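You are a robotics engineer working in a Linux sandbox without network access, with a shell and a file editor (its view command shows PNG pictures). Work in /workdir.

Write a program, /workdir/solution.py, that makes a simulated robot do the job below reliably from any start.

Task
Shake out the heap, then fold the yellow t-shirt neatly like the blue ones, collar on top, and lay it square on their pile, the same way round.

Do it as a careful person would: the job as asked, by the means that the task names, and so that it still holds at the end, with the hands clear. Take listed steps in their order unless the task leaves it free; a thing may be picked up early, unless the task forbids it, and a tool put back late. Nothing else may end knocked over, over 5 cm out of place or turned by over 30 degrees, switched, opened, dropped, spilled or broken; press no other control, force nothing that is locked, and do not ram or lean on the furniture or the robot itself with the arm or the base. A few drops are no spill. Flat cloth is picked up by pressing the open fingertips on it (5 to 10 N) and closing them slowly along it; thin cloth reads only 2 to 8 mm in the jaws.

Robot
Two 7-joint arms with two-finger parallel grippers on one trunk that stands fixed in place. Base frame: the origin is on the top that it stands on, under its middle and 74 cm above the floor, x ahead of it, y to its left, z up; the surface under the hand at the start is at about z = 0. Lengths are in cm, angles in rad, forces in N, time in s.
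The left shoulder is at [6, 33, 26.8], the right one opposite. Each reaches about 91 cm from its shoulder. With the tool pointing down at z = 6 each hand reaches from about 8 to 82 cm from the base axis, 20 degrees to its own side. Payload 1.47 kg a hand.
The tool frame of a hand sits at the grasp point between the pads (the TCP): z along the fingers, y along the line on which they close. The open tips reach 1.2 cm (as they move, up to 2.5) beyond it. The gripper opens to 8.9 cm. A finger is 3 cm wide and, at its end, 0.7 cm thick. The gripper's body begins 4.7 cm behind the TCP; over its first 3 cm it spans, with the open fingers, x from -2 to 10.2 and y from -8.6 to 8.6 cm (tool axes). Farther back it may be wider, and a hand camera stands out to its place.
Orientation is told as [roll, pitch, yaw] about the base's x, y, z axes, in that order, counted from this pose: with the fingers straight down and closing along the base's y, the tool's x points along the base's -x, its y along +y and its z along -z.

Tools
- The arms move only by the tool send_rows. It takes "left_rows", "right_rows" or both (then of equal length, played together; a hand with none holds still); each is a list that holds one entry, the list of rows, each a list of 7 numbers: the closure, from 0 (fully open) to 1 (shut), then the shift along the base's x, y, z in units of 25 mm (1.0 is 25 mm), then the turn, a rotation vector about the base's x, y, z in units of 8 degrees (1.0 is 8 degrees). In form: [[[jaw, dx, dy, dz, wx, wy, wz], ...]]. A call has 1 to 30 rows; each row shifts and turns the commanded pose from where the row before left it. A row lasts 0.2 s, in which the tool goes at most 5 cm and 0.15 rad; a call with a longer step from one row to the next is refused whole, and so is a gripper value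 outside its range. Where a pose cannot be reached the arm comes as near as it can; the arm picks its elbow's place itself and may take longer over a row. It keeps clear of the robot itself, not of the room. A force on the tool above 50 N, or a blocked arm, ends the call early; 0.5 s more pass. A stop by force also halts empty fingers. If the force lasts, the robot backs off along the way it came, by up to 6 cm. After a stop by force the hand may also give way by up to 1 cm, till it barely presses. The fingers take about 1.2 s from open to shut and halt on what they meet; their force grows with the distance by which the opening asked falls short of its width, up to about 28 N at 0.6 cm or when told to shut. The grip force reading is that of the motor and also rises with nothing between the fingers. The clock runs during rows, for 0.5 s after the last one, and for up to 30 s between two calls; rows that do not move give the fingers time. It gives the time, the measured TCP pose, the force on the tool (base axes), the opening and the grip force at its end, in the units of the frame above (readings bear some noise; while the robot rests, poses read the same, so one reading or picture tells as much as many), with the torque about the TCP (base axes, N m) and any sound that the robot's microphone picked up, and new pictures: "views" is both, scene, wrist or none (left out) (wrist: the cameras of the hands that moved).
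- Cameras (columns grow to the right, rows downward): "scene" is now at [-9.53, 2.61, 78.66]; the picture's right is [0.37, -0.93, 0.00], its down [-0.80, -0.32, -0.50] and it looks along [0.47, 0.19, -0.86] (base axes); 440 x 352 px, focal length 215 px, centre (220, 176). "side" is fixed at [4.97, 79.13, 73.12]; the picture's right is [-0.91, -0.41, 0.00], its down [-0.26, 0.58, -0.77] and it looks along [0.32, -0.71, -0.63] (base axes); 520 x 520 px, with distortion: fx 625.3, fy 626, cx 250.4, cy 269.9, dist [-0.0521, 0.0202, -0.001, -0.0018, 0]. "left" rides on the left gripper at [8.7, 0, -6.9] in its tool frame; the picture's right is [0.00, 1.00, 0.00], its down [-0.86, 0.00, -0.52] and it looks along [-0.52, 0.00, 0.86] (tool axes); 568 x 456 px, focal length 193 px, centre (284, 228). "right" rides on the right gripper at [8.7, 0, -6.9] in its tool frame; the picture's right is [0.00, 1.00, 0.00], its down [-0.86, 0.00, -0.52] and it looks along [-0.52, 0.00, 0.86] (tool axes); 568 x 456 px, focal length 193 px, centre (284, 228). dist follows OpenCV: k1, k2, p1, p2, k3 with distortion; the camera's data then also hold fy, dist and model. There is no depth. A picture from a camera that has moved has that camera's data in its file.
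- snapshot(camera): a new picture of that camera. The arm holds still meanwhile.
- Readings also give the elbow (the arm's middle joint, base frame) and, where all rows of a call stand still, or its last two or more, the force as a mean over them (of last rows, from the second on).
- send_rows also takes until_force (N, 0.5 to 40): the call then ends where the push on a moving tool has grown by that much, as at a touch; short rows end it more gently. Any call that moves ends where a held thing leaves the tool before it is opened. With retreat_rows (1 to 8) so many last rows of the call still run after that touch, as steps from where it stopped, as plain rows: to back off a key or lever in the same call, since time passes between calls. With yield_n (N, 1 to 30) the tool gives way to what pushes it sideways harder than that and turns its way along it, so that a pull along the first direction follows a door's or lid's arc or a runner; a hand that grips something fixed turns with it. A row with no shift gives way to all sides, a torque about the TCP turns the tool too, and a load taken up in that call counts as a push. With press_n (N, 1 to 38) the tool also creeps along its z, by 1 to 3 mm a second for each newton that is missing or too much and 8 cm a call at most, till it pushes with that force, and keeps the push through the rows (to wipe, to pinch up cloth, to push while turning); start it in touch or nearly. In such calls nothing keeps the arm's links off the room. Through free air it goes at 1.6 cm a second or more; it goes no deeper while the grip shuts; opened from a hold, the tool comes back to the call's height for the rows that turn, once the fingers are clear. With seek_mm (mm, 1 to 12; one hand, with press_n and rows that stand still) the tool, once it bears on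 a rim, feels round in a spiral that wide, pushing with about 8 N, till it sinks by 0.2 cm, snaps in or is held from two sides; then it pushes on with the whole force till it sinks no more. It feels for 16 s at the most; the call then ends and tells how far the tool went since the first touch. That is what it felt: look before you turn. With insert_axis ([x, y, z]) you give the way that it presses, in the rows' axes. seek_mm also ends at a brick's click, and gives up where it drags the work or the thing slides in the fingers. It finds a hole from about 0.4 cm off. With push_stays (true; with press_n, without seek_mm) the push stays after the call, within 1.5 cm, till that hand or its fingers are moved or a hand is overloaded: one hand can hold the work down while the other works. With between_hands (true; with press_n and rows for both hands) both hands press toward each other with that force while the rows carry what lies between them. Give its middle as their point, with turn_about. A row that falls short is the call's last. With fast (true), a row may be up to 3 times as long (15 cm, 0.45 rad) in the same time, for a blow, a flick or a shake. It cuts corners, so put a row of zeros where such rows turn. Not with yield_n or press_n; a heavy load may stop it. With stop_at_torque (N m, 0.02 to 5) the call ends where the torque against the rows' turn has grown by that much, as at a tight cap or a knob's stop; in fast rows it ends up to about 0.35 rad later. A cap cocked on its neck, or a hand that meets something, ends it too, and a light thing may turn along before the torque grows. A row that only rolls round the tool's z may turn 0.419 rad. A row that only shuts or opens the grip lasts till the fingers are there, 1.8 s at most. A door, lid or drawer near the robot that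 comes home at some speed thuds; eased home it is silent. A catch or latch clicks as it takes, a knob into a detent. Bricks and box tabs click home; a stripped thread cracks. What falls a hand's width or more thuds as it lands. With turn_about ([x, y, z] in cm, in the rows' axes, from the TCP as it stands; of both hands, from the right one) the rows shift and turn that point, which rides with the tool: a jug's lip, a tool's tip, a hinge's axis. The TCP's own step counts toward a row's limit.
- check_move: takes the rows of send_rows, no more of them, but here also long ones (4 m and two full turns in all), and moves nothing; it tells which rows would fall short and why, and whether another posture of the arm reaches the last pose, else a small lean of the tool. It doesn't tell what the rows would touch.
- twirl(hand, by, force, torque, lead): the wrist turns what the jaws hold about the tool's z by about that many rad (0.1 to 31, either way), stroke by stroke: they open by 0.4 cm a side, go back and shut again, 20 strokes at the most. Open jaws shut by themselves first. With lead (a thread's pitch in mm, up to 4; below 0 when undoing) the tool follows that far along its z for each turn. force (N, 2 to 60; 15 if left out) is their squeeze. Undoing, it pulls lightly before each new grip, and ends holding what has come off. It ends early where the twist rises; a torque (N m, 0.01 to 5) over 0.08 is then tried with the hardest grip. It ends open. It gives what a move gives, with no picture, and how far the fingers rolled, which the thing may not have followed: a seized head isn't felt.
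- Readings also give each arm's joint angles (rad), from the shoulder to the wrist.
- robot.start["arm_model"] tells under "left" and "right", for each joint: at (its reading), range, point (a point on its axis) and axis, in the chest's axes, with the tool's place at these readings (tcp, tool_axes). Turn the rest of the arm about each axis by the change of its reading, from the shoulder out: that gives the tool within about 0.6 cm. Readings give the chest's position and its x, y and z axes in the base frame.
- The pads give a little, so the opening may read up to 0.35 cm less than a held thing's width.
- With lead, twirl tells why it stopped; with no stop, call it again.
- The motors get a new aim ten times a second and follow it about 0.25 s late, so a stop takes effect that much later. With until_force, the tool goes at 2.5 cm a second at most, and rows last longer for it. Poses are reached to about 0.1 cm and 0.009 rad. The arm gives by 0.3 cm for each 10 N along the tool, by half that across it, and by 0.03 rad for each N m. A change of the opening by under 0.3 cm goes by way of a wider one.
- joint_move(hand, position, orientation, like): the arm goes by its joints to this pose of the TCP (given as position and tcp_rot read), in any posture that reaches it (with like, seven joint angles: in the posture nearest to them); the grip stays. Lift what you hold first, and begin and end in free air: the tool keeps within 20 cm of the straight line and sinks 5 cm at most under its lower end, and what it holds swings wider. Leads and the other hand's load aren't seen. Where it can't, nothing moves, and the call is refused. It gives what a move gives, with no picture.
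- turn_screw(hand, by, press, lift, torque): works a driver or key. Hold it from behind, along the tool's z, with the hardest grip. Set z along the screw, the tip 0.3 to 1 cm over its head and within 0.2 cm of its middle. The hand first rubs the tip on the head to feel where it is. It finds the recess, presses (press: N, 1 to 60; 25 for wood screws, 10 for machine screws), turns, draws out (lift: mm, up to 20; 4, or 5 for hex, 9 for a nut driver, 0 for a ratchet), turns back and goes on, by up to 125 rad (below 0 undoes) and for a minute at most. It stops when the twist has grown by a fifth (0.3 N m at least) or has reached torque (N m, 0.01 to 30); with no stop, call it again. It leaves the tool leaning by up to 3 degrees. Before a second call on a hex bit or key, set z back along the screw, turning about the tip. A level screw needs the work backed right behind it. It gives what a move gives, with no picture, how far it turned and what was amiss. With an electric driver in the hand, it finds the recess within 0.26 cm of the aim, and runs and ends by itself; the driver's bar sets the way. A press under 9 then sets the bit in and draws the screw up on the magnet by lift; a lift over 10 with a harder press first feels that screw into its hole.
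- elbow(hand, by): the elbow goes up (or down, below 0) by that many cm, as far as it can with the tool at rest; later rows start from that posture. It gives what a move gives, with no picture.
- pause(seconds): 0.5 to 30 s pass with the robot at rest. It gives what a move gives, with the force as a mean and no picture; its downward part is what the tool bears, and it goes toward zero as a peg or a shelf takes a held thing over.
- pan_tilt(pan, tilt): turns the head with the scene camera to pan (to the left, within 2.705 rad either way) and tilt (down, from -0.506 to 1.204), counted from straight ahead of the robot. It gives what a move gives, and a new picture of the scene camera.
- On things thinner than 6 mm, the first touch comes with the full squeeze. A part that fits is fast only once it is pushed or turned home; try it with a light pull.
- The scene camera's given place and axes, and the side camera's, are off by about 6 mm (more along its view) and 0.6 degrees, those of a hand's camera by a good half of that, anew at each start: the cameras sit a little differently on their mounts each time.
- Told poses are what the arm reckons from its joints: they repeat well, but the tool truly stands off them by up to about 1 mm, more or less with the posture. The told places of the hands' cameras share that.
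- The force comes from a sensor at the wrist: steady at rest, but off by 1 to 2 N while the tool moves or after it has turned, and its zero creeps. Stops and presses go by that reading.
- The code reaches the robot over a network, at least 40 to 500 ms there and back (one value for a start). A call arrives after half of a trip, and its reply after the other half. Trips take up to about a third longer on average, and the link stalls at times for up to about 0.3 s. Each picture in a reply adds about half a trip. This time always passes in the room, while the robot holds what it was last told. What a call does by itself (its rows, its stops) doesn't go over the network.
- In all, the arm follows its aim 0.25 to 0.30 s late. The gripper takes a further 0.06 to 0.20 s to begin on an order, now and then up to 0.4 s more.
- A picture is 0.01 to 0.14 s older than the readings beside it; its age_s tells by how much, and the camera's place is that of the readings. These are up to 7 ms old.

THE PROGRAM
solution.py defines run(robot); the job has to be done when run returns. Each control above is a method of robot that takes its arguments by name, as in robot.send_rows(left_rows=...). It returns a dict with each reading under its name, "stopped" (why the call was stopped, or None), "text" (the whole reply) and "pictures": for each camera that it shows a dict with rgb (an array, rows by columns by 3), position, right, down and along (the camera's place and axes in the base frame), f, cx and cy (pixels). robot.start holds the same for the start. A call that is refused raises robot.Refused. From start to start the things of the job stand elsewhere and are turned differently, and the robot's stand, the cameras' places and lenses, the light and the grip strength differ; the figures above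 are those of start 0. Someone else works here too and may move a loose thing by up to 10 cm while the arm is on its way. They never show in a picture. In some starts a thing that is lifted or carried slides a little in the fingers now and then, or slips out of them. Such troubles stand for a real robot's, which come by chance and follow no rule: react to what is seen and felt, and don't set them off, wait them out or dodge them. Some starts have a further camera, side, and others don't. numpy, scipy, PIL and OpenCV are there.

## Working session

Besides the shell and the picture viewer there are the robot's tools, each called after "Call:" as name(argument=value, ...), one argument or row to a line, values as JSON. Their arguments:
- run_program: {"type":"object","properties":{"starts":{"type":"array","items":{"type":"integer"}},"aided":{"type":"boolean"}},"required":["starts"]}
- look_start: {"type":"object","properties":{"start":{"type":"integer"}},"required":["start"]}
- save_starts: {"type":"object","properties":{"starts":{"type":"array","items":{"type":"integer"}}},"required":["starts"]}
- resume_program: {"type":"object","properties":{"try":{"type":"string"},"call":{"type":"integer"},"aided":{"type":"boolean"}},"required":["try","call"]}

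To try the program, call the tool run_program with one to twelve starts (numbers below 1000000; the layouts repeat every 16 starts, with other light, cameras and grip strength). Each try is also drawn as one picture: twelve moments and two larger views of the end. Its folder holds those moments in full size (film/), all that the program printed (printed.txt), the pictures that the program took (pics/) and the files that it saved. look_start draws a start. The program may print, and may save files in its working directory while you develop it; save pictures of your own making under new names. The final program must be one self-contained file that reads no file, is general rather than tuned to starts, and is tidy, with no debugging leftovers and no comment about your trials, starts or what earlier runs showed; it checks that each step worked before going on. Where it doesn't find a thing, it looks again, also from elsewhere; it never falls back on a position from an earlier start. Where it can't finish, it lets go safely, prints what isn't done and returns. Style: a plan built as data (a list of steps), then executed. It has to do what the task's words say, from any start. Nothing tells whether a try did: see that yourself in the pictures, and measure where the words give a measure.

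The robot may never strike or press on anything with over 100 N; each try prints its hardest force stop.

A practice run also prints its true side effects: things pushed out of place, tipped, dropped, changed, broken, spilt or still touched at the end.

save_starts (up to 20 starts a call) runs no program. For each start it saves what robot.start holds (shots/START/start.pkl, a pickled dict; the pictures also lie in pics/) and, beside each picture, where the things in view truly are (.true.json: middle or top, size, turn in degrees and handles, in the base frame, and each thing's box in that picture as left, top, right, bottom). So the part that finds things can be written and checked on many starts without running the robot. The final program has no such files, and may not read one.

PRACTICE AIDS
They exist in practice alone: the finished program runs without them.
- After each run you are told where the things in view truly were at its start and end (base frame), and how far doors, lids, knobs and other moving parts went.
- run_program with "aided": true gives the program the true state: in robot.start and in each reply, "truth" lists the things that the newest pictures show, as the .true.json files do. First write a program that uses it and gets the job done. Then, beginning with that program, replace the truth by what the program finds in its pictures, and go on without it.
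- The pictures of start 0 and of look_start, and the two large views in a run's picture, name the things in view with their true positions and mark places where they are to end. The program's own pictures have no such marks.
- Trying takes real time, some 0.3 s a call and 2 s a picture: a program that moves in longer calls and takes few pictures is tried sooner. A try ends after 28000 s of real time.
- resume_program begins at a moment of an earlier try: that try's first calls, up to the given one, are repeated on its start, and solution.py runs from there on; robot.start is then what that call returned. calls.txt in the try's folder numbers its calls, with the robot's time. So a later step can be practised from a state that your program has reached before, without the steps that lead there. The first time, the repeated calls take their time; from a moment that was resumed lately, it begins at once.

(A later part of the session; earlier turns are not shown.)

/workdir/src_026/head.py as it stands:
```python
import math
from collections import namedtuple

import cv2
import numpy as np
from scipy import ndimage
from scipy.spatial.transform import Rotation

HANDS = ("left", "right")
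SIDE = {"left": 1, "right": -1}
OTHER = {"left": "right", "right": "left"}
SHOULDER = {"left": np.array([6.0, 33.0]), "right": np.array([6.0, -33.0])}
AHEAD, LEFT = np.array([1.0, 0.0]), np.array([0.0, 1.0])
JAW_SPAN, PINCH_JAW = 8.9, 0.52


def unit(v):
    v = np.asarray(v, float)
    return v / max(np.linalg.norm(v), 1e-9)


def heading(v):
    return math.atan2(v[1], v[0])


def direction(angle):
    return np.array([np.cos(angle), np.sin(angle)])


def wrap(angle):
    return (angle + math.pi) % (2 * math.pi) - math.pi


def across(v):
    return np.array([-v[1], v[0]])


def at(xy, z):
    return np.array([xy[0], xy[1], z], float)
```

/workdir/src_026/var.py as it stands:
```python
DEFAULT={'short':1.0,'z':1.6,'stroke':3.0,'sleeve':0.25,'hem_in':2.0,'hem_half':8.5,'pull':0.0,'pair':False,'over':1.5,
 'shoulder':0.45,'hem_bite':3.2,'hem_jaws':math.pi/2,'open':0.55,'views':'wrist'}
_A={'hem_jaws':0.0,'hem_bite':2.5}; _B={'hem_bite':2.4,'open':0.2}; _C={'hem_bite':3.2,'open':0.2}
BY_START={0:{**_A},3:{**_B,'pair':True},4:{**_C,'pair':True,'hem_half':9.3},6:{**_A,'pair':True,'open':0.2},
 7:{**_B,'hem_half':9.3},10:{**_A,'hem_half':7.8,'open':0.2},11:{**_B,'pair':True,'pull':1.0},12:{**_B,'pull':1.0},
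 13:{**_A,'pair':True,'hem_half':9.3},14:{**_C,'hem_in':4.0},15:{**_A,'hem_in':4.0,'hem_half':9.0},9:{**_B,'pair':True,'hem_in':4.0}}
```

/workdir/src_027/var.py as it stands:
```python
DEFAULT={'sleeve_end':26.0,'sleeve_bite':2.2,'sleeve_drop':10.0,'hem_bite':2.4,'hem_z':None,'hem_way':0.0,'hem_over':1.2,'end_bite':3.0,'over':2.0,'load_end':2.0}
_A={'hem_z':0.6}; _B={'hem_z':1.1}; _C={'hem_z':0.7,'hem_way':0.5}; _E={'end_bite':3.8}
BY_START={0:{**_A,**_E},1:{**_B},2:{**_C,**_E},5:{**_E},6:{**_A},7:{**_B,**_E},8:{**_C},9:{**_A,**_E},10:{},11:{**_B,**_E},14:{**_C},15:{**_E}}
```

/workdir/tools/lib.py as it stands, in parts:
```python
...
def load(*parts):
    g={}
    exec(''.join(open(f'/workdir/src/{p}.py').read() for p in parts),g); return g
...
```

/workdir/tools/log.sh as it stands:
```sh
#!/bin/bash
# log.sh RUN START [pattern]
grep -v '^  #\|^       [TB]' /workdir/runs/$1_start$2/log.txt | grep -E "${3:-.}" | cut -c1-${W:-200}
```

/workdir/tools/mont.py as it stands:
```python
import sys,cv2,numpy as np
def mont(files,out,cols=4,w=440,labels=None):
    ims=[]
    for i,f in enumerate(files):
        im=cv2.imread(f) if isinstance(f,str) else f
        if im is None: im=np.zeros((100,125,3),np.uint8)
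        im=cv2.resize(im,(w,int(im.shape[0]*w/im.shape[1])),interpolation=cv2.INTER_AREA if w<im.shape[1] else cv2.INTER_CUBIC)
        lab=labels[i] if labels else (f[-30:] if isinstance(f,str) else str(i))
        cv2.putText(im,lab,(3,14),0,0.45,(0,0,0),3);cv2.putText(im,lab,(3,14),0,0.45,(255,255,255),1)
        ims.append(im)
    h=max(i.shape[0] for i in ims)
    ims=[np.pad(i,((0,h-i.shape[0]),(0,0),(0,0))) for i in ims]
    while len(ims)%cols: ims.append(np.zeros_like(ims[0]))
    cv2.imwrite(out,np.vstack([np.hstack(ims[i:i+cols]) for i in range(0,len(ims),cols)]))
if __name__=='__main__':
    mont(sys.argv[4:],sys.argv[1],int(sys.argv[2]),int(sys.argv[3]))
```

```bash
cd /workdir && timeout 100 python3 - <<'E' 2>/dev/null
import sys,glob,re; sys.path.insert(0,'/workdir/tools')
from mont import mont
fs=[];ls=[]
for s,lo in((16,18),(17,16),(18,16),(19,13),(22,12)):
    k=0
    for f in sorted(glob.glob(f'/workdir/runs/029_start{s}/v*.jpg')):
        n,tag=re.search(r'v(\d+)_(\w+)',f).groups()
        if int(n)>lo and tag in('heap','diag')+(('line',) if s!=16 else ()): fs.append(f); ls.append(f'{s} {n} {tag}')
mont(fs[:48],'/workdir/view/a.png',8,240,ls[:48]); print(len(fs))
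E
for s in 16 17 18 19 22; do echo "$s: $(W=60 tools/log.sh 029 $s '^collar' | sed 's/collar//; s/ 0.0x[0-9.]*>/>/' | tr '\n' ';')"; done; python3 -c "
import pickle;m=pickle.load(open('shots/16/start.pkl','rb'))['arm_model']
for h in m: print(h,[j['range'] for j in (m[h]['joints'] if 'joints' in m[h] else m[h].values()) if isinstance(j,dict)])"
```

```text
45
16:  <50.1 14.8 125.8deg> 0.2 1156.875; <29.5 46.1 -13.8deg> 0.47 1040.5625;
17:  <46.1 -6.0 125.8deg> 0.25 1247.8125; <48.3 24.8 -147.0deg> 0.09 1105.6875; <38.1 -7.3 124.5deg> 0.24 1030.625;
18:  <45.8 -8.3 123.0deg> 0.26 1184.5; <35.7 4.7 168.7deg> 0.49 561.625; <22.5 16.7 1.4deg> 0.45 968.0625; <50.4 17.4 -164.9deg> 0.54 952.875; <43.4 -2.7 125.5deg> 0.48 969.25; <45.2 -5.4 129.5deg> 0.19 1114.1875;
19:  <50.4 -10.4 127.9deg> 0.27 1184.8125; <52.2 7.7 168.7deg> 0.4 814.625; <50.1 -5.5 138.7deg> 0.23 1049.125; <52.2 14.4 -164.1deg> 0.43 1001.9375;
22:  <43.8 -0.8 122.3deg> 0.37 1177.0; <35.0 0.3 108.0deg> 0.42 811.5;
left []
right []
```

```bash
cd /workdir; wc -l src/*.py; cat tools/dev.sh; cat src/var.py; cat src/head.py
```

```text
  248 src/arms.py
   77 src/dev.py
  300 src/fold.py
   41 src/head.py
  444 src/job.py
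    1 src/known.py
  256 src/pics.py
   80 src/plan.py
   13 src/s1.py
    1 src/states.py
  157 src/table.py
    5 src/tail.py
    3 src/var.py
 1626 total
#!/bin/bash
cd /workdir; tools/build.sh src/head.py src/arms.py src/pics.py src/table.py src/job.py src/fold.py src/plan.py src/dev.py src/known.py src/var.py "$@" src/tail.py
DEFAULT={'sleeve_end':26.0,'sleeve_bite':2.2,'sleeve_drop':10.0,'hem_bite':2.4,'hem_z':0.65,'hem_way':0.3,'hem_over':1.0,'hem_over_pair':0.3,'end_bite':3.8,'over':1.2,'load_end':2.4,'arc':(0.36,0.78,0.42)}
_B={'arc':(0.32,0.5,0.28)}; _C={'arc':(0.25,0.32,0.22)}
BY_START={16:{**_C},17:{**_B},18:{},19:{**_C},20:{**_B},21:{**_C},22:{**_B},23:{},24:{**_C},27:{**_B},28:{**_B},29:{**_C}}
import math
from collections import Counter, namedtuple

import cv2
import numpy as np
from scipy import ndimage
from scipy.spatial.transform import Rotation

HANDS = ("left", "right")
SIDE = {"left": 1, "right": -1}
OTHER = {"left": "right", "right": "left"}
SHOULDER = {"left": np.array([6.0, 33.0]), "right": np.array([6.0, -33.0])}
AHEAD, LEFT = np.array([1.0, 0.0]), np.array([0.0, 1.0])
JAW_SPAN, PINCH_JAW = 8.9, 0.52


def unit(v):
    v = np.asarray(v, float)
    return v / max(np.linalg.norm(v), 1e-9)


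def heading(v):
    return math.atan2(v[1], v[0])


def direction(angle):
    return np.array([np.cos(angle), np.sin(angle)])


def wrap(angle):
    return (angle + math.pi) % (2 * math.pi) - math.pi


def across(v):
    return np.array([-v[1], v[0]])


def at(xy, z):
    return np.array([xy[0], xy[1], z], float)
```

```bash
cd /workdir; cat src/arms.py
```

```text
# ---------------------------------------------------------------- arms

SHOULDER_Z, TIP, TIP_TO_WRIST, WRIST_OFFSET = 26.8, 2.5, 27.2, 7.6
WRIST_RANGE, ROLL_RANGE = (15.0, 62.0), 2.85
COLUMN_RADIUS, KNUCKLE_HEIGHT = 7.5, 7.5
LEANS = np.array(sorted(np.arange(-0.6, 1.3, 0.01), key=abs))


class Setback(Exception):
    """A step did not work. It may name the step from which to go on."""

    def __init__(self, reason, go_to=None):
        super().__init__(reason)
        self.go_to = go_to


def bearing(hand, xy):
    return heading(np.asarray(xy[:2]) - SHOULDER[hand])


def reach_lean(hand, p):
    """The least lean of the fingers, away from the shoulder, with which their tips reach p; None if none does."""
    out = np.linalg.norm(p[:2] - SHOULDER[hand]) - TIP_TO_WRIST * np.sin(LEANS) - WRIST_OFFSET * np.cos(LEANS)
    up = p[2] - SHOULDER_Z + TIP_TO_WRIST * np.cos(LEANS) - WRIST_OFFSET * np.sin(LEANS)
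    span = np.hypot(out, up)
    fits = (span < WRIST_RANGE[1]) & (span > WRIST_RANGE[0]) & (out > 11.0)
    return float(LEANS[np.argmax(fits)]) if fits.any() else None


def wound(hand, xy, yaw):
    """The same heading, counted so that the wrist is within its range there."""
    return bearing(hand, xy) + wrap(yaw - bearing(hand, xy))


def between(hand, xy, nearest, farthest):
    """The place nearest to xy whose distance from the arm's own column is within bounds."""
    away = np.asarray(xy) - SHOULDER[hand]
    return SHOULDER[hand] + unit(away) * np.clip(np.linalg.norm(away), nearest, farthest)


class Pose:
    """Where the shut fingertips are, the heading of the hand's camera side, the closure, and a nod toward that side."""

    def __init__(self, p, yaw, jaw, nod=0.0):
        self.p, self.yaw, self.jaw, self.nod = np.array(p, float), yaw, jaw, nod

    def but(self, **changes):
        return Pose(**{**vars(self), **changes})

    def toward(self, other, share):
        return Pose(*(a + share * (b - a) for a, b in zip(vars(self).values(), vars(other).values())))

    def girth(self, way):
        """How far the hand stands out from its fingertips in a level direction."""
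        front, side = direction(self.yaw) @ way, abs(across(direction(self.yaw)) @ way)
        return max(5.7, 10.8 * front + 2.5 * side, (8.7 - 3.2 * self.jaw) * side + 2.0 * abs(front))


class Arms:
    """Keeps the commanded poses and turns waypoints into rows."""

    def __init__(self, robot):
        self.robot, self.reply = robot, robot.start
        self.wall = math.inf
        self.pose, self.aim = {}, {}
        for hand in HANDS:
            self.adopt(hand, 1.0 if self.opening(hand) < 1.5 else max(1 - self.opening(hand) / JAW_SPAN, 0.0))

    def opening(self, hand):
        return self.reply[hand + "_opening"]

    def holds(self, hand):
        return self.pose[hand].jaw > 0.99 and self.opening(hand) > 0.1

    def push_back(self, hand):
        return self.reply[hand + "_contact_force"][2]

    def measured(self, hand):
        return np.array(self.reply[hand + "_position"], float), Rotation.from_euler("xyz", self.reply[hand + "_tcp_rot"])

    def adopt(self, hand, jaw):
        """Takes the measured pose as the commanded one."""
        place, turn = self.aim[hand] = self.measured(hand)
        fingers = turn.apply([0.0, 0.0, -1.0])
        tilt = unit(fingers[:2]) * math.atan2(np.linalg.norm(fingers[:2]), -fingers[2])
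        yaw = (Rotation.from_rotvec([-tilt[1], tilt[0], 0.0]) * turn).as_rotvec()[2] + math.pi
        near = bearing(hand, place) + SIDE[hand] * self.reply[hand + "_joint angles"][6]
        self.pose[hand] = Pose(place + TIP * fingers, near + wrap(yaw - near), jaw)

    def tilt(self, hand, pose):
        """Which way and how far the fingers lean, to reach and to keep the hand off the wall and the other arm's column."""
        lean = reach_lean(hand, pose.p)
        if lean is None:
            raise Setback(f"the {hand} hand cannot reach {pose.p.round()}")
        tilt = lean * direction(bearing(hand, pose.p)) + pose.nod * direction(pose.yaw)
        column = SHOULDER[OTHER[hand]] - pose.p[:2]
        toward, gap = unit(column), np.linalg.norm(column) - COLUMN_RADIUS
        for way, least in ((AHEAD, (pose.girth(AHEAD) + 1.0 + pose.p[0] - self.wall) / KNUCKLE_HEIGHT),
                           (toward, (pose.girth(toward) + 1.0 - gap) / KNUCKLE_HEIGHT), (toward, (11.5 - gap) / 18.0)):
            tilt = tilt + way * max(min(least, 0.8) - tilt @ way, 0.0)
        return tilt

    def tool(self, hand, pose):
        """The TCP's place and turn for a pose."""
        tilt, ahead = self.tilt(hand, pose), bearing(hand, pose.p)
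        yaw = np.clip(pose.yaw, ahead - ROLL_RANGE, ahead + ROLL_RANGE)
        turn = Rotation.from_rotvec([tilt[1], -tilt[0], 0.0]) * Rotation.from_rotvec([0.0, 0.0, yaw - math.pi])
        return pose.p + turn.apply([0.0, 0.0, TIP]), turn

    def skimming(self, hand, pose):
        """The pose raised by as much as its lean brings a fingertip's corner down."""
        tilt, front = self.tilt(hand, pose), direction(pose.yaw)
        dip = abs(tilt @ front) * 1.1 + abs(tilt @ across(front)) * (1 - pose.jaw) * JAW_SPAN / 2
        return pose.but(p=pose.p + [0.0, 0.0, dip])

    def best_yaw(self, hand, spot, closing, later=(), camera=None, strictness=1.0):
        """The yaw for a pinch at a spot: closing about along a heading, with both fingertips level, and such that
        the wrist can go on to the later (place, turn) pairs; the camera side is kept toward a heading if one is given."""
        def cost(yaw):
            total = strictness * (wrap(2 * (yaw + math.pi / 2 - closing)) / 0.9) ** 2
            total += (self.tilt(hand, Pose(at(spot, 0.0), yaw, PINCH_JAW)) @ across(direction(yaw)) / 0.14) ** 2
            for place, turn in [(at(spot, 0.0), 0.0), *later]:
                total += 8.0 * max(abs(yaw + turn - bearing(hand, place)) - ROLL_RANGE, 0.0)
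                total += 4.0 * np.sum(self.tilt(hand, Pose(place, yaw + turn, PINCH_JAW)) ** 2)
            if camera is not None:
                total += 30.0 * (abs(wrap(yaw - camera)) > 1.2)
            return total + 0.05 * abs(yaw - bearing(hand, spot))
        return min(bearing(hand, spot) + np.linspace(-ROLL_RANGE, ROLL_RANGE, 77), key=cost)

    def rows(self, path, hands, step, turn_step):
        """Cuts a path into rows: a list of {hand: (row, pose, aim)}."""
        poses, aims, rows = dict(self.pose), dict(self.aim), []
        for point in path:
            goal = {h: point.get(h, poses[h]) for h in hands}
            count = point.get("rows", 1)
            while True:
                part, last, excess = [], aims, 0.0
                for i in range(1, count + 1):
                    now = {h: poses[h].toward(goal[h], i / count) for h in hands}
                    tools = {h: self.blend(h, poses[h], aims[h], now[h], 1 - i / count) for h in hands}
                    entry = {}
                    for h in hands:
                        shift, turn = tools[h][0] - last[h][0], (tools[h][1] * last[h][1].inv()).as_rotvec()
                        excess = max(excess, np.linalg.norm(shift) / point.get("step", step),
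                                     np.linalg.norm(turn) / turn_step)
                        row = [float(x) for x in (now[h].jaw, *(shift / 2.5), *(turn / math.radians(8)))]
                        entry[h] = (row, now[h], tools[h])
                    part.append(entry)
                    last = tools
                if excess <= 1.0:
                    break
                if count > 400:
                    raise Setback("there is no smooth way for the arms")
                count = max(count + 1, int(count * min(excess, 8.0) * 0.9))
            rows += part
            poses, aims = {**poses, **goal}, {**aims, **last}
        return rows

    def blend(self, hand, start, aim, pose, share):
        """The tool for a pose, plus a share of the difference between the start's aim and the start, which so fades."""
        place, turn = self.tool(hand, start)
        tool = self.tool(hand, pose)
        rest = (aim[1] * turn.inv()).as_rotvec()
        return tool[0] + share * (aim[0] - place), Rotation.from_rotvec(share * rest) * tool[1]

    def follow(self, path, step=4.8, touching=False, views=None, **options):
        """Goes through waypoints, each {hand: Pose} with an optional "rows" or "step". False if until_force ended it."""
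        hands = [h for h in HANDS if any(h in point for point in path)]
        rows = self.rows(path, hands, step, 0.44 if options.get("fast") else 0.147)
        for first in range(0, len(rows), 30):
            part = rows[first:first + 30]
            shown = {"views": views} if views and first + 30 >= len(rows) else {}
            self.reply = self.robot.send_rows(**{h + "_rows": [[entry[h][0] for entry in part]] for h in hands},
                                              **options, **shown)
            trace_reply(self.reply)
            short = []
            for h in hands:
                _, self.pose[h], self.aim[h] = part[-1][h]
                place, turn = self.measured(h)
                miss = np.linalg.norm(place - self.aim[h][0]), (turn * self.aim[h][1].inv()).magnitude()
                if self.reply["stopped"] or miss[0] > (1.8 if touching else 0.7) or miss[1] > 0.08:
                    trace("off", h, np.round(miss, 2), self.pose[h].p.round(1), remarks(self.reply))
                    self.adopt(h, self.pose[h].jaw)
                    short += [h] if miss[0] > 2.5 or miss[1] > 0.25 else []
            if self.reply["stopped"] and "until_force" in options:
                return False
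            if self.reply["stopped"] or short:
                raise Setback(self.reply["stopped"] or f"the {short[0]} arm fell short")
        return True

    def shifted(self, hands, by=(0, 0, 0), **changes):
        return {h: self.pose[h].but(p=self.pose[h].p + by, **changes) for h in hands}

    def travel(self, goals, height=14.0):
        """Takes empty hands to their goals; an arm that falls short goes on once its elbow is up."""
        for last_try in (False, True):
            try:
                return self.follow(self.route(goals, height))
            except Setback:
                if last_try or self.reply["stopped"]:
                    raise
            finally:
                for hand in goals:
                    self.raise_elbow(hand)

    def route(self, goals, height):
        """Waypoints to some goals, no lower than a height on the way and round the arms' own columns."""
        path = [{}, {}, {}, dict(goals)]
        for hand, goal in goals.items():
            start = self.pose[hand]
            rise = path[0][hand] = start.but(p=at(start.p, max(start.p[2], height)))
            above = path[2][hand] = goal.but(p=at(goal.p, max(goal.p[2], height)))
            middle = rise.toward(above, 0.5)
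            path[1][hand] = middle.but(p=at(between(hand, middle.p[:2], 26.0, math.inf), middle.p[2]))
        moves = [point for before, point in zip([self.pose] + path, path)
                 if any(np.abs(point[h].p - before[h].p).max() > 0.01 for h in goals)]
        return moves or [goals]

    def raise_elbow(self, hand):
        """An elbow that has swung aside comes back up, where the joints have room either way."""
        shoulder, (place, turn) = at(SHOULDER[hand], SHOULDER_Z), self.measured(hand)
        arm = unit(place + turn.apply([0.0, 0.0, TIP_TO_WRIST - TIP]) - shoulder)
        elbow, up = (unit(np.cross(arm, v)) for v in (self.reply[hand + "_elbow"] - shoulder, [0.0, 0.0, 1.0]))
        if elbow @ up < math.cos(0.6):
            self.reply = self.robot.elbow(hand=hand, by=20.0)
            trace_reply(self.reply); trace("elbow", hand, round(math.acos(elbow @ up), 2))


class Bar:
    """Both hands as the ends of a level bar, with the cloth held between them."""

    def __init__(self, arms):
        left, right = (arms.pose[h].p for h in HANDS)
        self.middle, self.angle, self.width = (left + right) / 2, heading(left - right), np.linalg.norm((left - right)[:2])
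        self.yaws = {h: arms.pose[h].yaw - self.angle for h in HANDS}

    def to(self, middle=None, angle=None, width=None):
        """Waypoints to a new place, heading and width; the bar is then taken to be there."""
        old = np.array([*self.middle, self.angle, self.width])
        self.middle = self.middle if middle is None else np.array(middle, float)
        self.angle += 0.0 if angle is None else wrap(angle - self.angle)
        self.width = width or self.width
        new = np.array([*self.middle, self.angle, self.width])
        steps = np.linspace(old, new, 2 + int(abs(new[3] - old[3]) / 0.44))[1:]
        return [{h: Pose(step[:3] + SIDE[h] * step[4] / 2 * at(direction(step[3]), 0.0), step[3] + self.yaws[h], 1.0)
                 for h in HANDS} for step in steps]
```

```bash
cd /workdir; cat src/job.py
```

```text
# ---------------------------------------------------------------- looking, pinching, spreading

Grip = namedtuple("Grip", "spot inward yaw")
PRESS = 9.0
LOOK_HEIGHTS = (42.0, 45.0, 48.0)
SEARCH = [(36, 15), (36, 50), (36, -15), (22, 80), (55, 15), (18, 5), (55, 60)]
AGAIN, ANEW = "the same step again", "from the heap"


class Job:
    """The robot and what it knows so far."""

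    def __init__(self, robot):
        self.robot, self.arms = robot, Arms(robot)
        self.table = self.view = self.shirt = self.doubted = None
        self.holder, self.handovers, self.end_to_take = "right", 1, None
        self.lays, self.refusals = 0, Counter()
        self.frame = self.framed = self.packet = None
        self.board = self.top_shirt = self.load = None
        self.pile_out = False

    def picture(self, hand):
        reply = self.robot.snapshot(camera=hand)
        trace_truth(reply)
        return View(reply["pictures"][hand])

    def parked(self, hand, beside):
        """A place where a hand is out of the other's way and sight."""
        y = max(beside[1] + 38.0, 50.0) if hand == "left" else min(beside[1] - 42.0, -18.0)
        return Pose([32.0, y, 38.0], SIDE[hand] * 0.7, 0.0)

    def look(self, centre, hand="left", height=42.0, nod=0.2, back=8.0, alone=False):
        """A view from above; the other hand goes aside unless it is to be left alone."""
        spot = between(hand, [min(centre[0] - back, self.arms.wall - 14.0), centre[1]], 24.0, 54.0)
        goals = {hand: Pose(at(spot, height), wound(hand, spot, 0.0), 0.0, nod)}
        if not alone:
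            goals[OTHER[hand]] = self.parked(OTHER[hand], spot)
        self.arms.travel(goals)
        return self.picture(hand)

    def see_shirt(self, centre, z=0.5):
        """Looks where the shirt should be, and elsewhere if it is not all in view there."""
        for centre in [centre, *SEARCH]:
            for height in LOOK_HEIGHTS:
                view = self.look(centre, height=height).at_height(z)
                shirt = view.shirt()
                if shirt is None:
                    break
                if view.shows_whole(shirt) or height == LOOK_HEIGHTS[-1]:
                    self.view, self.shirt = view, shirt
                    return shirt
                centre = shirt.centre
        raise Setback("the yellow shirt is not to be seen")

    def shows_front(self):
        return area(self.view.print_on(self.shirt)) > 15.0

    def grip(self, hand, spot, inward, closing, later=(), **wishes):
        return Grip(spot, inward, self.arms.best_yaw(hand, spot, closing, later, **wishes))

    def still_there(self, hand, spot):
        """Whether the hovering hand sees the shirt's outline near a spot as it was seen before. A doubt is dropped
        where a fresh look from above has led to the same spot."""
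        view = self.picture(hand)
        near = view.seen & self.view.seen & within(spot, 5.5)
        cloth = near & self.shirt.mask & (distance_to(self.view.yellow < 0.2) > 1.5)
        if not cloth.any() or (self.doubted is not None and np.linalg.norm(spot - self.doubted) < 2.0):
            self.doubted = None
            return True
        alike = view.yellow > np.median(view.yellow[cloth]) - 0.15
        gone, come = area(cloth & ~alike), area(near & alike & (distance_to(self.shirt.mask) > 2.0))
        trace("hover", hand, gone, come)
        self.doubted = spot if gone > 6.0 or come > 10.0 else None
        return self.doubted is None

    def pinch(self, grips, floor=0.0):
        """Presses the half open fingertips on the cloth and shuts them along it. The finger that is farther in stays
        on its spot, so that the other one scoops the edge and the rest of the shirt is not drawn along."""
        arms = self.arms

        def opened(grip, z):
            closing = across(direction(grip.yaw))
            start = grip.spot - (1 - PINCH_JAW) * JAW_SPAN / 2 * (closing @ grip.inward) * closing
            return Pose(at(start, floor + z), grip.yaw, PINCH_JAW)

        def shut(hand, z):
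            return arms.skimming(hand, Pose(at(grips[hand].spot - 0.2 * grips[hand].inward, floor + z), grips[hand].yaw, 1.0))

        arms.travel({h: opened(g, 13.0) for h, g in grips.items()}, height=floor + 13.0)
        hand = next(iter(grips))
        if not self.still_there(hand, grips[hand].spot):
            raise Setback("the shirt is no longer where it was seen", AGAIN)
        for _ in range(3):
            arms.follow([{h: opened(g, 2.2) for h, g in grips.items()}], touching=True)
            unloaded, depths = {h: arms.push_back(h) for h in grips}, dict.fromkeys(grips, 0.4)

            def pressing():
                return {h: arms.skimming(h, opened(g, -depths[h])) for h, g in grips.items()}

            for rows in (4, 1, 1, 1):
                arms.follow([{**pressing(), "rows": rows}], touching=True)
                lacking = {h: PRESS - (arms.push_back(h) - unloaded[h]) for h in grips}
                depths = {h: depths[h] + 0.06 * lacking[h] for h in grips}
                if max(lacking.values()) < 4.0:
                    break
            arms.follow([pressing(), {**{h: shut(h, 0.25 - depths[h]) for h in grips}, "rows": 7},
                         {**{h: shut(h, 0.35 - depths[h]) for h in grips}, "rows": 3}], touching=True)
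            grips = {h: g._replace(spot=g.spot + g.inward) for h, g in grips.items() if not arms.holds(h)}
            if not grips:
                return
            trace("missed", list(grips))
            arms.follow([arms.shifted(grips, [0.0, 0.0, 1.2], jaw=PINCH_JAW)], touching=True)
        raise Setback("the fingers did not catch the cloth", AGAIN)

    def carry(self, path, **options):
        """Follows a path with cloth in the hands that it moves, and makes sure that they still have it."""
        went_through = self.arms.follow(path, touching=True, **options)
        if not all(self.arms.holds(h) for h in HANDS if h in path[0]):
            raise Setback("the cloth slipped out of the fingers")
        return went_through

    def let_go(self, hands, jaw=0.55):
        self.arms.follow([self.arms.shifted(hands, jaw=jaw)], touching=True)
        self.arms.follow([self.arms.shifted(hands, [0.0, 0.0, 9.0])])

    def put_down(self, hands):
        """Lowers whatever these hands hold, opens them and lifts them clear."""
        arms = self.arms
        for hand in hands:
            if arms.holds(hand) and arms.pose[hand].p[2] > 14.0:
                arms.follow([{hand: arms.pose[hand].but(p=at(arms.pose[hand].p, 14.0))}], touching=True)
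        arms.follow([arms.shifted(hands, jaw=0.3)], touching=True)
        arms.follow([{h: arms.pose[h].but(p=at(arms.pose[h].p, max(arms.pose[h].p[2], 18.0))) for h in hands}], touching=True)

    def stroke_out(self, ways, z, length=3.0):
        """Lets go while each hand moves on its way, so that the trailing finger turns down the edge that was in the jaws."""
        arms = self.arms
        path = [{h: arms.skimming(h, Pose(at(arms.pose[h].p[:2] + along * way, height), arms.pose[h].yaw, 0.72))
                 for h, way in ways.items()} for along, height in ((0.5, z + 0.3), (0.5 + length, z), (0.5 + length, z + 9.0))]
        arms.follow([{**path[0], "rows": 3}, {**path[1], "rows": 3}, path[2]], touching=True)

    def shake(self, hands, by):
        here, there = self.arms.shifted(hands), self.arms.shifted(hands, np.array(by))
        self.carry([there, there, here, here] * 2, step=14.5, fast=True)

    def take_pair(self, tips, bite, end, angle):
        """Pinches two tips of the outline, closing along the line between them, for a spread that ends at a place and heading."""
        line = tips["left"] - tips["right"]
        turn, half = wrap(angle - heading(line)), np.linalg.norm(line) / 2 * direction(angle)
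        grips = {}
        for hand, tip in tips.items():
            inward = -self.shirt.outward(tip)
            later = [(at(stop + SIDE[hand] * half, 5.0), turn) for stop in (end, np.array([self.table.wall - 48.0, end[1]]))]
            grips[hand] = self.grip(hand, tip + bite * inward, inward, heading(line), later)
        self.pinch(grips)

    def spread(self, start, end, drop, slack):
        """Lifts the shirt in both hands, draws it taut, shakes it and lays it down: the end that hangs lowest, by
        `drop`, touches the table below `start`, and the hands go on to `end`."""
        self.lays += 1
        way = unit(end - start)
        bar = Bar(self.arms)
        angle = heading(across(way) * np.sign(way[0]))
        aloft = np.array([self.table.wall - 33.0, (start[1] + end[1]) / 2])
        path = bar.to(at((bar.middle[:2] + aloft) / 2, 28.0), width=min(max(bar.width - 1.0, 25.0), slack))
        self.carry(path + bar.to(at(aloft, drop + 7.0), angle))
        self.carry(bar.to(width=self.table.length + 12.0), step=0.4, until_force=1.5)
        bar = Bar(self.arms)
        trace("taut", bar.width)
        self.carry(bar.to(width=bar.width - 0.6))
        self.shake(HANDS, [9.0, 0.0, 0.0])
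        left_over = max(drop + 1.0 - np.linalg.norm(end - start), 0.0)
        self.carry(bar.to(at(start, drop + 4.0)) + bar.to(at(start + 6.0 * way, drop - 3.0))
                   + bar.to(at(end - 3.0 * way, 4.0 + left_over)) + bar.to(at(end, 1.5 + left_over / 3)), step=4.0)

    def worst(self, check, flaws, leniency):
        """The worst of some flaws, each given as a share of what is allowed, or None if all pass. Each refusal widens
        the limits of that check a little."""
        worst = max(flaws, key=flaws.get)
        trace("JUDGE", check, self.refusals[check], {k[-22:]: round(float(v), 2) for k, v in flaws.items()})
        if flaws[worst] <= 1.0 + leniency * self.refusals[check]:
            return None
        self.refusals[check] += 1
        return worst


# ---------------------------------------------------------------- the steps: finding things


def survey(job):
    """Finds the heap, the wall, the pile and whatever else lies on the table."""
    pictures = job.robot.start["pictures"]
    found = [View(pictures[name], 3.0, name in HANDS).shirt() for name in ("scene", *HANDS) if name in pictures]
    found = [shape for shape in found if shape]
    job.see_shirt(max(found, key=lambda shape: shape.area).centre if found else SEARCH[0])
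    views, y = [job.view], job.shirt.centre[1]
    for x, aside in ((44.0, 0.0), (50.0, 20.0), (55.0, 35.0)):
        views.append(job.look([x, max(y, 5.0) + aside], height=44.0, back=0.0))
        wall = views[-1].far_edge()
        if wall:
            break
    else:
        raise Setback("the far edge of the table is not to be seen")
    job.arms.wall = wall
    glimpses = [shape.centre for shape in (view.at_height(PILE_TOP).blue_shirts() for view in views) if shape]
    see_pile(job, glimpses[0] if glimpses else np.array([20.0, y + 55.0]), 0.0)
    clutter = np.any([view.clutter() for view in views], axis=0)
    clutter &= ~np.any([patch for patch in patches(clutter, 0.0) if (patch & job.board.mask()).any()] + [job.board.mask()], axis=0)
    folded = Box(job.top_shirt.centre, job.top_shirt.angle, job.top_shirt.length + 1.0, job.top_shirt.width + 1.0)
    job.table = Table(wall, clutter, job.board, folded)
    trace("table", wall, job.table.right_rim, job.table.lane, fmt(job.table.site), fmt(folded))
    keep("survey", views[0], [], None, [corners(job.table.site), corners(job.board)], extra=job.table.fixed)


def see_pile(job, centre, about):
    """Looks at the pile from above, and for it elsewhere if it is not where it should be."""
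    for centre in [centre, *SEARCH[::-1]]:
        for _ in range(3):
            view = job.look(centre, height=44.0, nod=0.12, back=0.0)
            shirts = view.at_height(PILE_TOP).blue_shirts()
            if shirts is None:
                break
            found = find_pile(view, about)
            if found and np.linalg.norm(shirts.centre - centre) < 7.0:
                job.board, job.top_shirt = found
                trace("pile", fmt(job.board), fmt(job.top_shirt))
                keep("pile", view.at_height(PILE_TOP), [], shirts, [corners(b) for b in found])
                return
            centre = shirts.centre
    raise Setback("the pile is not to be seen")


# ---------------------------------------------------------------- the steps: from heap to flat

NEAR_RIGHT, NEAR_LEFT = unit([-0.5, -1.0]), unit([-0.5, 1.0])
MOST_LAYS = 7


def start_anew(job, reason, end=None):
    """The Setback that has the shirt taken up again. `end` points to a corner that is known to lie free, as the right
    hand would take it: a shirt that this hand holds by its left sleeve comes to lie on its front."""
    job.handovers, job.end_to_take = 2 if end is None else 1, end
    return Setback(reason, make_room)


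def pick_up(job):
    """One hand takes the loose end of the heap, or the corner that was chosen for it. With no loose end, it takes the
    top layer in the middle."""
    shirt, end = job.see_shirt(job.shirt.centre, 1.0), job.end_to_take
    tips, looseness = shirt.outline, shirt.looseness()
    compact = end is None and looseness.max() < 2.8
    if compact:
        tips, looseness, job.handovers = shirt.points, -np.linalg.norm(shirt.points - shirt.centre, axis=1), 2
    easy = {h: (abs(from_shoulder(h, tips) - 49.0) < 29.0) & (from_shoulder(OTHER[h], tips) > 12.0) for h in HANDS}
    barred = (read(job.table.room, tips) < 2.5) | ~(easy["left"] | easy["right"])
    for hand in HANDS[::-1]:
        best = np.argmax((looseness if end is None else tips @ (end * [1, -SIDE[hand]])) - 100.0 * barred)
        if easy[hand][best]:
            break
    job.holder, job.lays, job.refusals["flat"] = hand, 0, 0
    tip, out = tips[best], np.zeros(2) if compact else shirt.outward(tips[best])
    keep("heap", job.view, [tip, tip - 2 * out], shirt)
    job.arms.travel({OTHER[hand]: job.parked(OTHER[hand], max(tip, hanging_place(job)[0], key=lambda xy: -SIDE[hand] * xy[1]))})
    job.pinch({hand: job.grip(hand, tip - 2.0 * out, -out, heading(out) + math.pi / 2, strictness=0.5)})


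def hanging_place(job):
    """Where one hand holds the shirt up, and the way along which it then trails it."""
    y = min(job.table.right_rim + 26.0, 32.0)
    return np.array([job.table.wall - 36.0, y]), direction(-0.55 if job.holder == "right" else 0.6)


def shake_out(job):
    """The shirt is held up till it hangs free, and shaken."""
    hand, arms = job.holder, job.arms
    spot, way = hanging_place(job)
    now = arms.pose[hand]
    yaws = [wound(hand, spot, heading(way) + turn) for turn in (0.0, math.pi)]
    yaw = min(yaws, key=lambda yaw: abs(yaw - now.yaw) + 10 * (abs(yaw - bearing(hand, spot)) > ROLL_RANGE))
    job.carry([arms.shifted([hand], [0.0, 0.0, max(12.0 - now.p[2], 2.0)]),
               {hand: Pose(at(spot, job.table.length + 10.0), yaw, 1.0)}])
    job.shake([hand], [0.0, 0.0, -8.0])
    arms.raise_elbow(hand)


def take_lowest(job):
    """The hanging shirt is trailed on the table, and the other hand takes the corner that hung lowest."""
    holder, taker, arms = job.holder, OTHER[job.holder], job.arms
    spot, way = hanging_place(job)
    length = job.table.length

    def trail(*stops):
        job.carry([{holder: arms.pose[holder].but(p=at(spot + along * way, z))} for along, z in stops], step=4.0)
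        for aside in (8.0, 2.0):
            view = job.look(spot + [0.0, SIDE[taker] * aside], taker, height=38.0, alone=True).at_height(1.0)
            if view.shirt():
                job.view, job.shirt = view, view.shirt()
                tip = job.shirt.extreme(-way)
                return tip, np.linalg.norm(tip - arms.pose[holder].p[:2])
        raise Setback("the trailing shirt is not to be seen")

    tip, apart = trail((-2.0, length + 6.0), (4.0, length - 1.0), (27.0, length - 25.0))
    if apart < 23.0:
        tip, apart = trail((33.0, length - 37.0))
    if apart < 23.0 or from_shoulder(taker, tip) > EASY_REACH:
        raise start_anew(job, "there is no room for both hands at the lowest corner", -way)
    out = unit(job.shirt.outward(tip) - way)
    keep("line", job.view, [tip, tip - 2 * out], job.shirt)
    turn = wrap(math.pi / 2 - heading(-SIDE[taker] * way))
    later = [(at([job.table.wall - 44.0, job.table.lane + SIDE[taker] * length / 2], 5.0), turn)]
    job.pinch({taker: job.grip(taker, tip - 2.0 * job.shirt.outward(tip), -out, heading(out) + math.pi / 2, later, strictness=0.5)})
    job.handovers -= 1
    if job.handovers > 0:
        job.put_down([holder])
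        arms.travel({holder: job.parked(holder, spot)})
        job.holder = taker
        return shake_out
    high, line = arms.pose[holder].p, arms.pose[taker].p - arms.pose[holder].p
    level = high[:2] + unit(line[:2]) * (np.linalg.norm(line) - 1.0)
    job.carry([{taker: arms.pose[taker].but(p=at(between(taker, level, 20.0, EASY_REACH - 3.0), high[2] - 2.0))}])


def lay_corner_to_corner(job):
    """Held by two opposite corners, the shirt lies down as a triangle, with its collar edge free."""
    end, job.lays = np.array([job.table.wall - 44.0, job.table.lane]), 0
    job.spread(end + 33.0 * direction(-0.12), end, 0.66 * job.table.length, 0.92 * job.table.length)
    job.let_go(HANDS)
    job.see_shirt(end + [14.0, 0.0])
    keep("diag", job.view, [], job.shirt)
    if hem_corners(job):
        job.lays += 1
        return lay_by_hem


def sleeve_tips(job):
    """The tips of the sleeves, by the hand that takes each. The collar is on the triangle's far side after the first
    lay, and toward the robot after any other."""
    shirt, body = job.shirt, job.table.body
    collar = Box([shirt.extreme(-AHEAD)[0] + 2.0, shirt.centre[1]], 0.0, 0.0, body)
    if job.lays <= 1:
        collar, misfit = shirt.collar(body)
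        trace("collar", fmt(collar), round(misfit, 2), shirt.area)
        if misfit > 0.45 or collar.axis[0] > 0.3:
            raise start_anew(job, "the collar does not lie free", AHEAD)
    along, aside = collar.local(shirt.outline)
    barred = (np.hypot(along, aside) > 0.88 * body) | (read(job.table.room, shirt.outline) < 2.2)
    right, left = sorted((shirt.outline[np.argmax(side * aside - 0.27 * along - 100.0 * barred)] for side in (1, -1)), key=lambda tip: tip[1])
    if left[1] - right[1] < 10.0 or max(from_shoulder("left", left), from_shoulder("right", right)) > EASY_REACH + 2.0:
        raise start_anew(job, "the sleeves cannot both be taken", AHEAD)
    return {"left": left, "right": right}


def lay_by_sleeves(job):
    """Held by both sleeves and laid toward the robot, the shirt has its hem open on the far side."""
    if job.lays >= MOST_LAYS:
        raise start_anew(job, "the shirt will not lie open", NEAR_RIGHT)
    table = job.table
    job.see_shirt(job.shirt.centre)
    tips = sleeve_tips(job)
    keep("sleeves", job.view, list(tips.values()), job.shirt)
    y = min(table.lane, table.right_rim + 25.0)
    end = np.array([V["sleeve_end"], y])
    job.take_pair(tips, V["sleeve_bite"], end, math.pi / 2)
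    job.spread(np.array([table.wall - 12.0, y]), end, table.length - V["sleeve_drop"], 0.85 * table.length)
    job.let_go(HANDS)


def hem_corners(job):
    """The two far corners, if the shirt ends there as squarely and as wide as its hem does."""
    shirt, body = job.shirt, job.table.body
    tips = {h: shirt.extreme(direction(SIDE[h] * 0.7)) for h in HANDS}
    line = tips["left"] - tips["right"]
    hem = Box((tips["left"] + tips["right"]) / 2, heading(line) - math.pi / 2, body, np.linalg.norm(line))
    beyond = hem.local(MAP_XY)[0]
    cloth, square = shirt.mask & (beyond > -body / 2), hem.mask() & (beyond < 0.0)
    likeness = area(cloth & square) / area(cloth | square)
    trace("hem", round(hem.width, 1), round(likeness, 2), round(shirt.area), round(hem.angle, 2))
    fits = 0.75 * body < hem.width < 1.1 * body and likeness > 0.8 and abs(hem.angle) < 0.45
    return tips if fits and shirt.area > 0.75 * body ** 2 else None


def lay_by_hem(job):
    """Held by the hem and laid away from the robot, the shirt lies flat on its front."""
    site = job.table.site
    if job.lays > MOST_LAYS:
        raise start_anew(job, "the shirt will not lie smooth", NEAR_RIGHT)
    job.see_shirt([site.centre[0] - 2.0, job.shirt.centre[1]])
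    tips = hem_corners(job)
    keep("open", job.view, list((tips or {}).values()), job.shirt)
    if job.shirt.area < 0.7 * job.table.body ** 2:
        raise start_anew(job, "the shirt lies bunched", AHEAD)
    if tips is None:
        raise Setback("the hem does not lie open", lay_by_sleeves)
    end = site.place(site.length / 2 - 2.0)
    job.take_pair(tips, V["hem_bite"], end, site.angle + math.pi / 2)
    job.spread(site.place(1.5 - site.length / 2), end, site.length - 4.5, job.table.body)
    job.stroke_out({h: unit(SIDE[h] * across(site.axis) + V["hem_way"] * site.axis) for h in HANDS}, V["hem_z"])


def check_flat(job):
    """The shirt has to lie back up and smooth, collar toward the robot, with its sleeves, sides and corners out."""
    site = job.table.site
    shirt = job.see_shirt(site.centre)
    frame = frame_of(shirt, site.angle)
    job.frame, job.framed = frame, shirt
    trace("flat", fmt(frame), "site", fmt(site), round(shirt.area))
    keep("flat", job.view, [], shirt, [corners(frame)])
    if job.shows_front():
        raise start_anew(job, "the shirt lies with its front up", NEAR_LEFT)
    (along, aside), half, sides = frame.local(shirt.outline), frame.width / 2, (1, -1)
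    corner = min((along + side * aside).max() for side in sides)
    waist = min(shirt.edge(frame, along=u, side=side, band=0.4) for u in np.linspace(0.0, 0.43, 8) * frame.length for side in sides)
    sleeve = min((side * aside)[along < 0.0].max() for side in sides)
    lower_body = Box(frame.place(0.2 * frame.length - 1.0), frame.angle, 0.6 * frame.length - 2.0, site.width + 4.0)
    of_cloth = {"a corner of the hem is turned in": (frame.length / 2 + half - corner) / 1.85,
                "a side is drawn in": (half - waist) / 0.95,
                "a sleeve is turned in": (half + 5.1 - sleeve) / 3.0,
                "the shirt lies narrow": (site.width - frame.width) / 2.5,
                "the shirt is creased": job.view.creases(shirt, lower_body.mask()) / 16.0}
    of_lay = {"the shirt lies short": (site.length - frame.length) / 2.2,
              "the shirt lies out of place": max(np.linalg.norm(frame.centre - site.centre) / 3.5, abs(frame.angle - site.angle) / 0.14)}
    flaw = job.worst("flat", {**of_cloth, **of_lay}, 0.2)
    if flaw:
        raise Setback(flaw, lay_by_sleeves if max(of_cloth.values()) > 1.0 else lay_by_hem)


def frame_of(shirt, about):
    """The Box of the flat shirt's body, from the tips of the collar to the hem."""
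    frame = Box.around(shirt.outline, about)
    frame = Box(frame.centre, about, frame.length, frame.width)
    for _ in range(4):
        along, aside = frame.local(shirt.outline)
        tips = [np.argmin(along + 100.0 * (abs(side * aside - 6.0) > 4.5)) for side in (1, -1)]
        collar = along[tips].mean()
        hem = np.mean([shirt.edge(frame, aside=offset) for offset in (-6.0, -3.0, 0.0, 3.0, 6.0)])
        stations = collar + np.linspace(0.55, 0.92, 10) * (hem - collar)
        edges = {side: np.array([shirt.edge(frame, along=u, side=side, band=0.5) for u in stations]) for side in (1, -1)}
        middles = (edges[1] - edges[-1]) / 2
        slope, offset = np.polyfit([*stations, *[collar] * 6], [*middles, *[aside[tips].mean()] * 6], 1)
        middle = (collar + hem) / 2
        frame = Box(frame.place(middle, offset + slope * middle), frame.angle + slope, hem - collar,
                    float(np.median(edges[1] + edges[-1])))
    return frame
```

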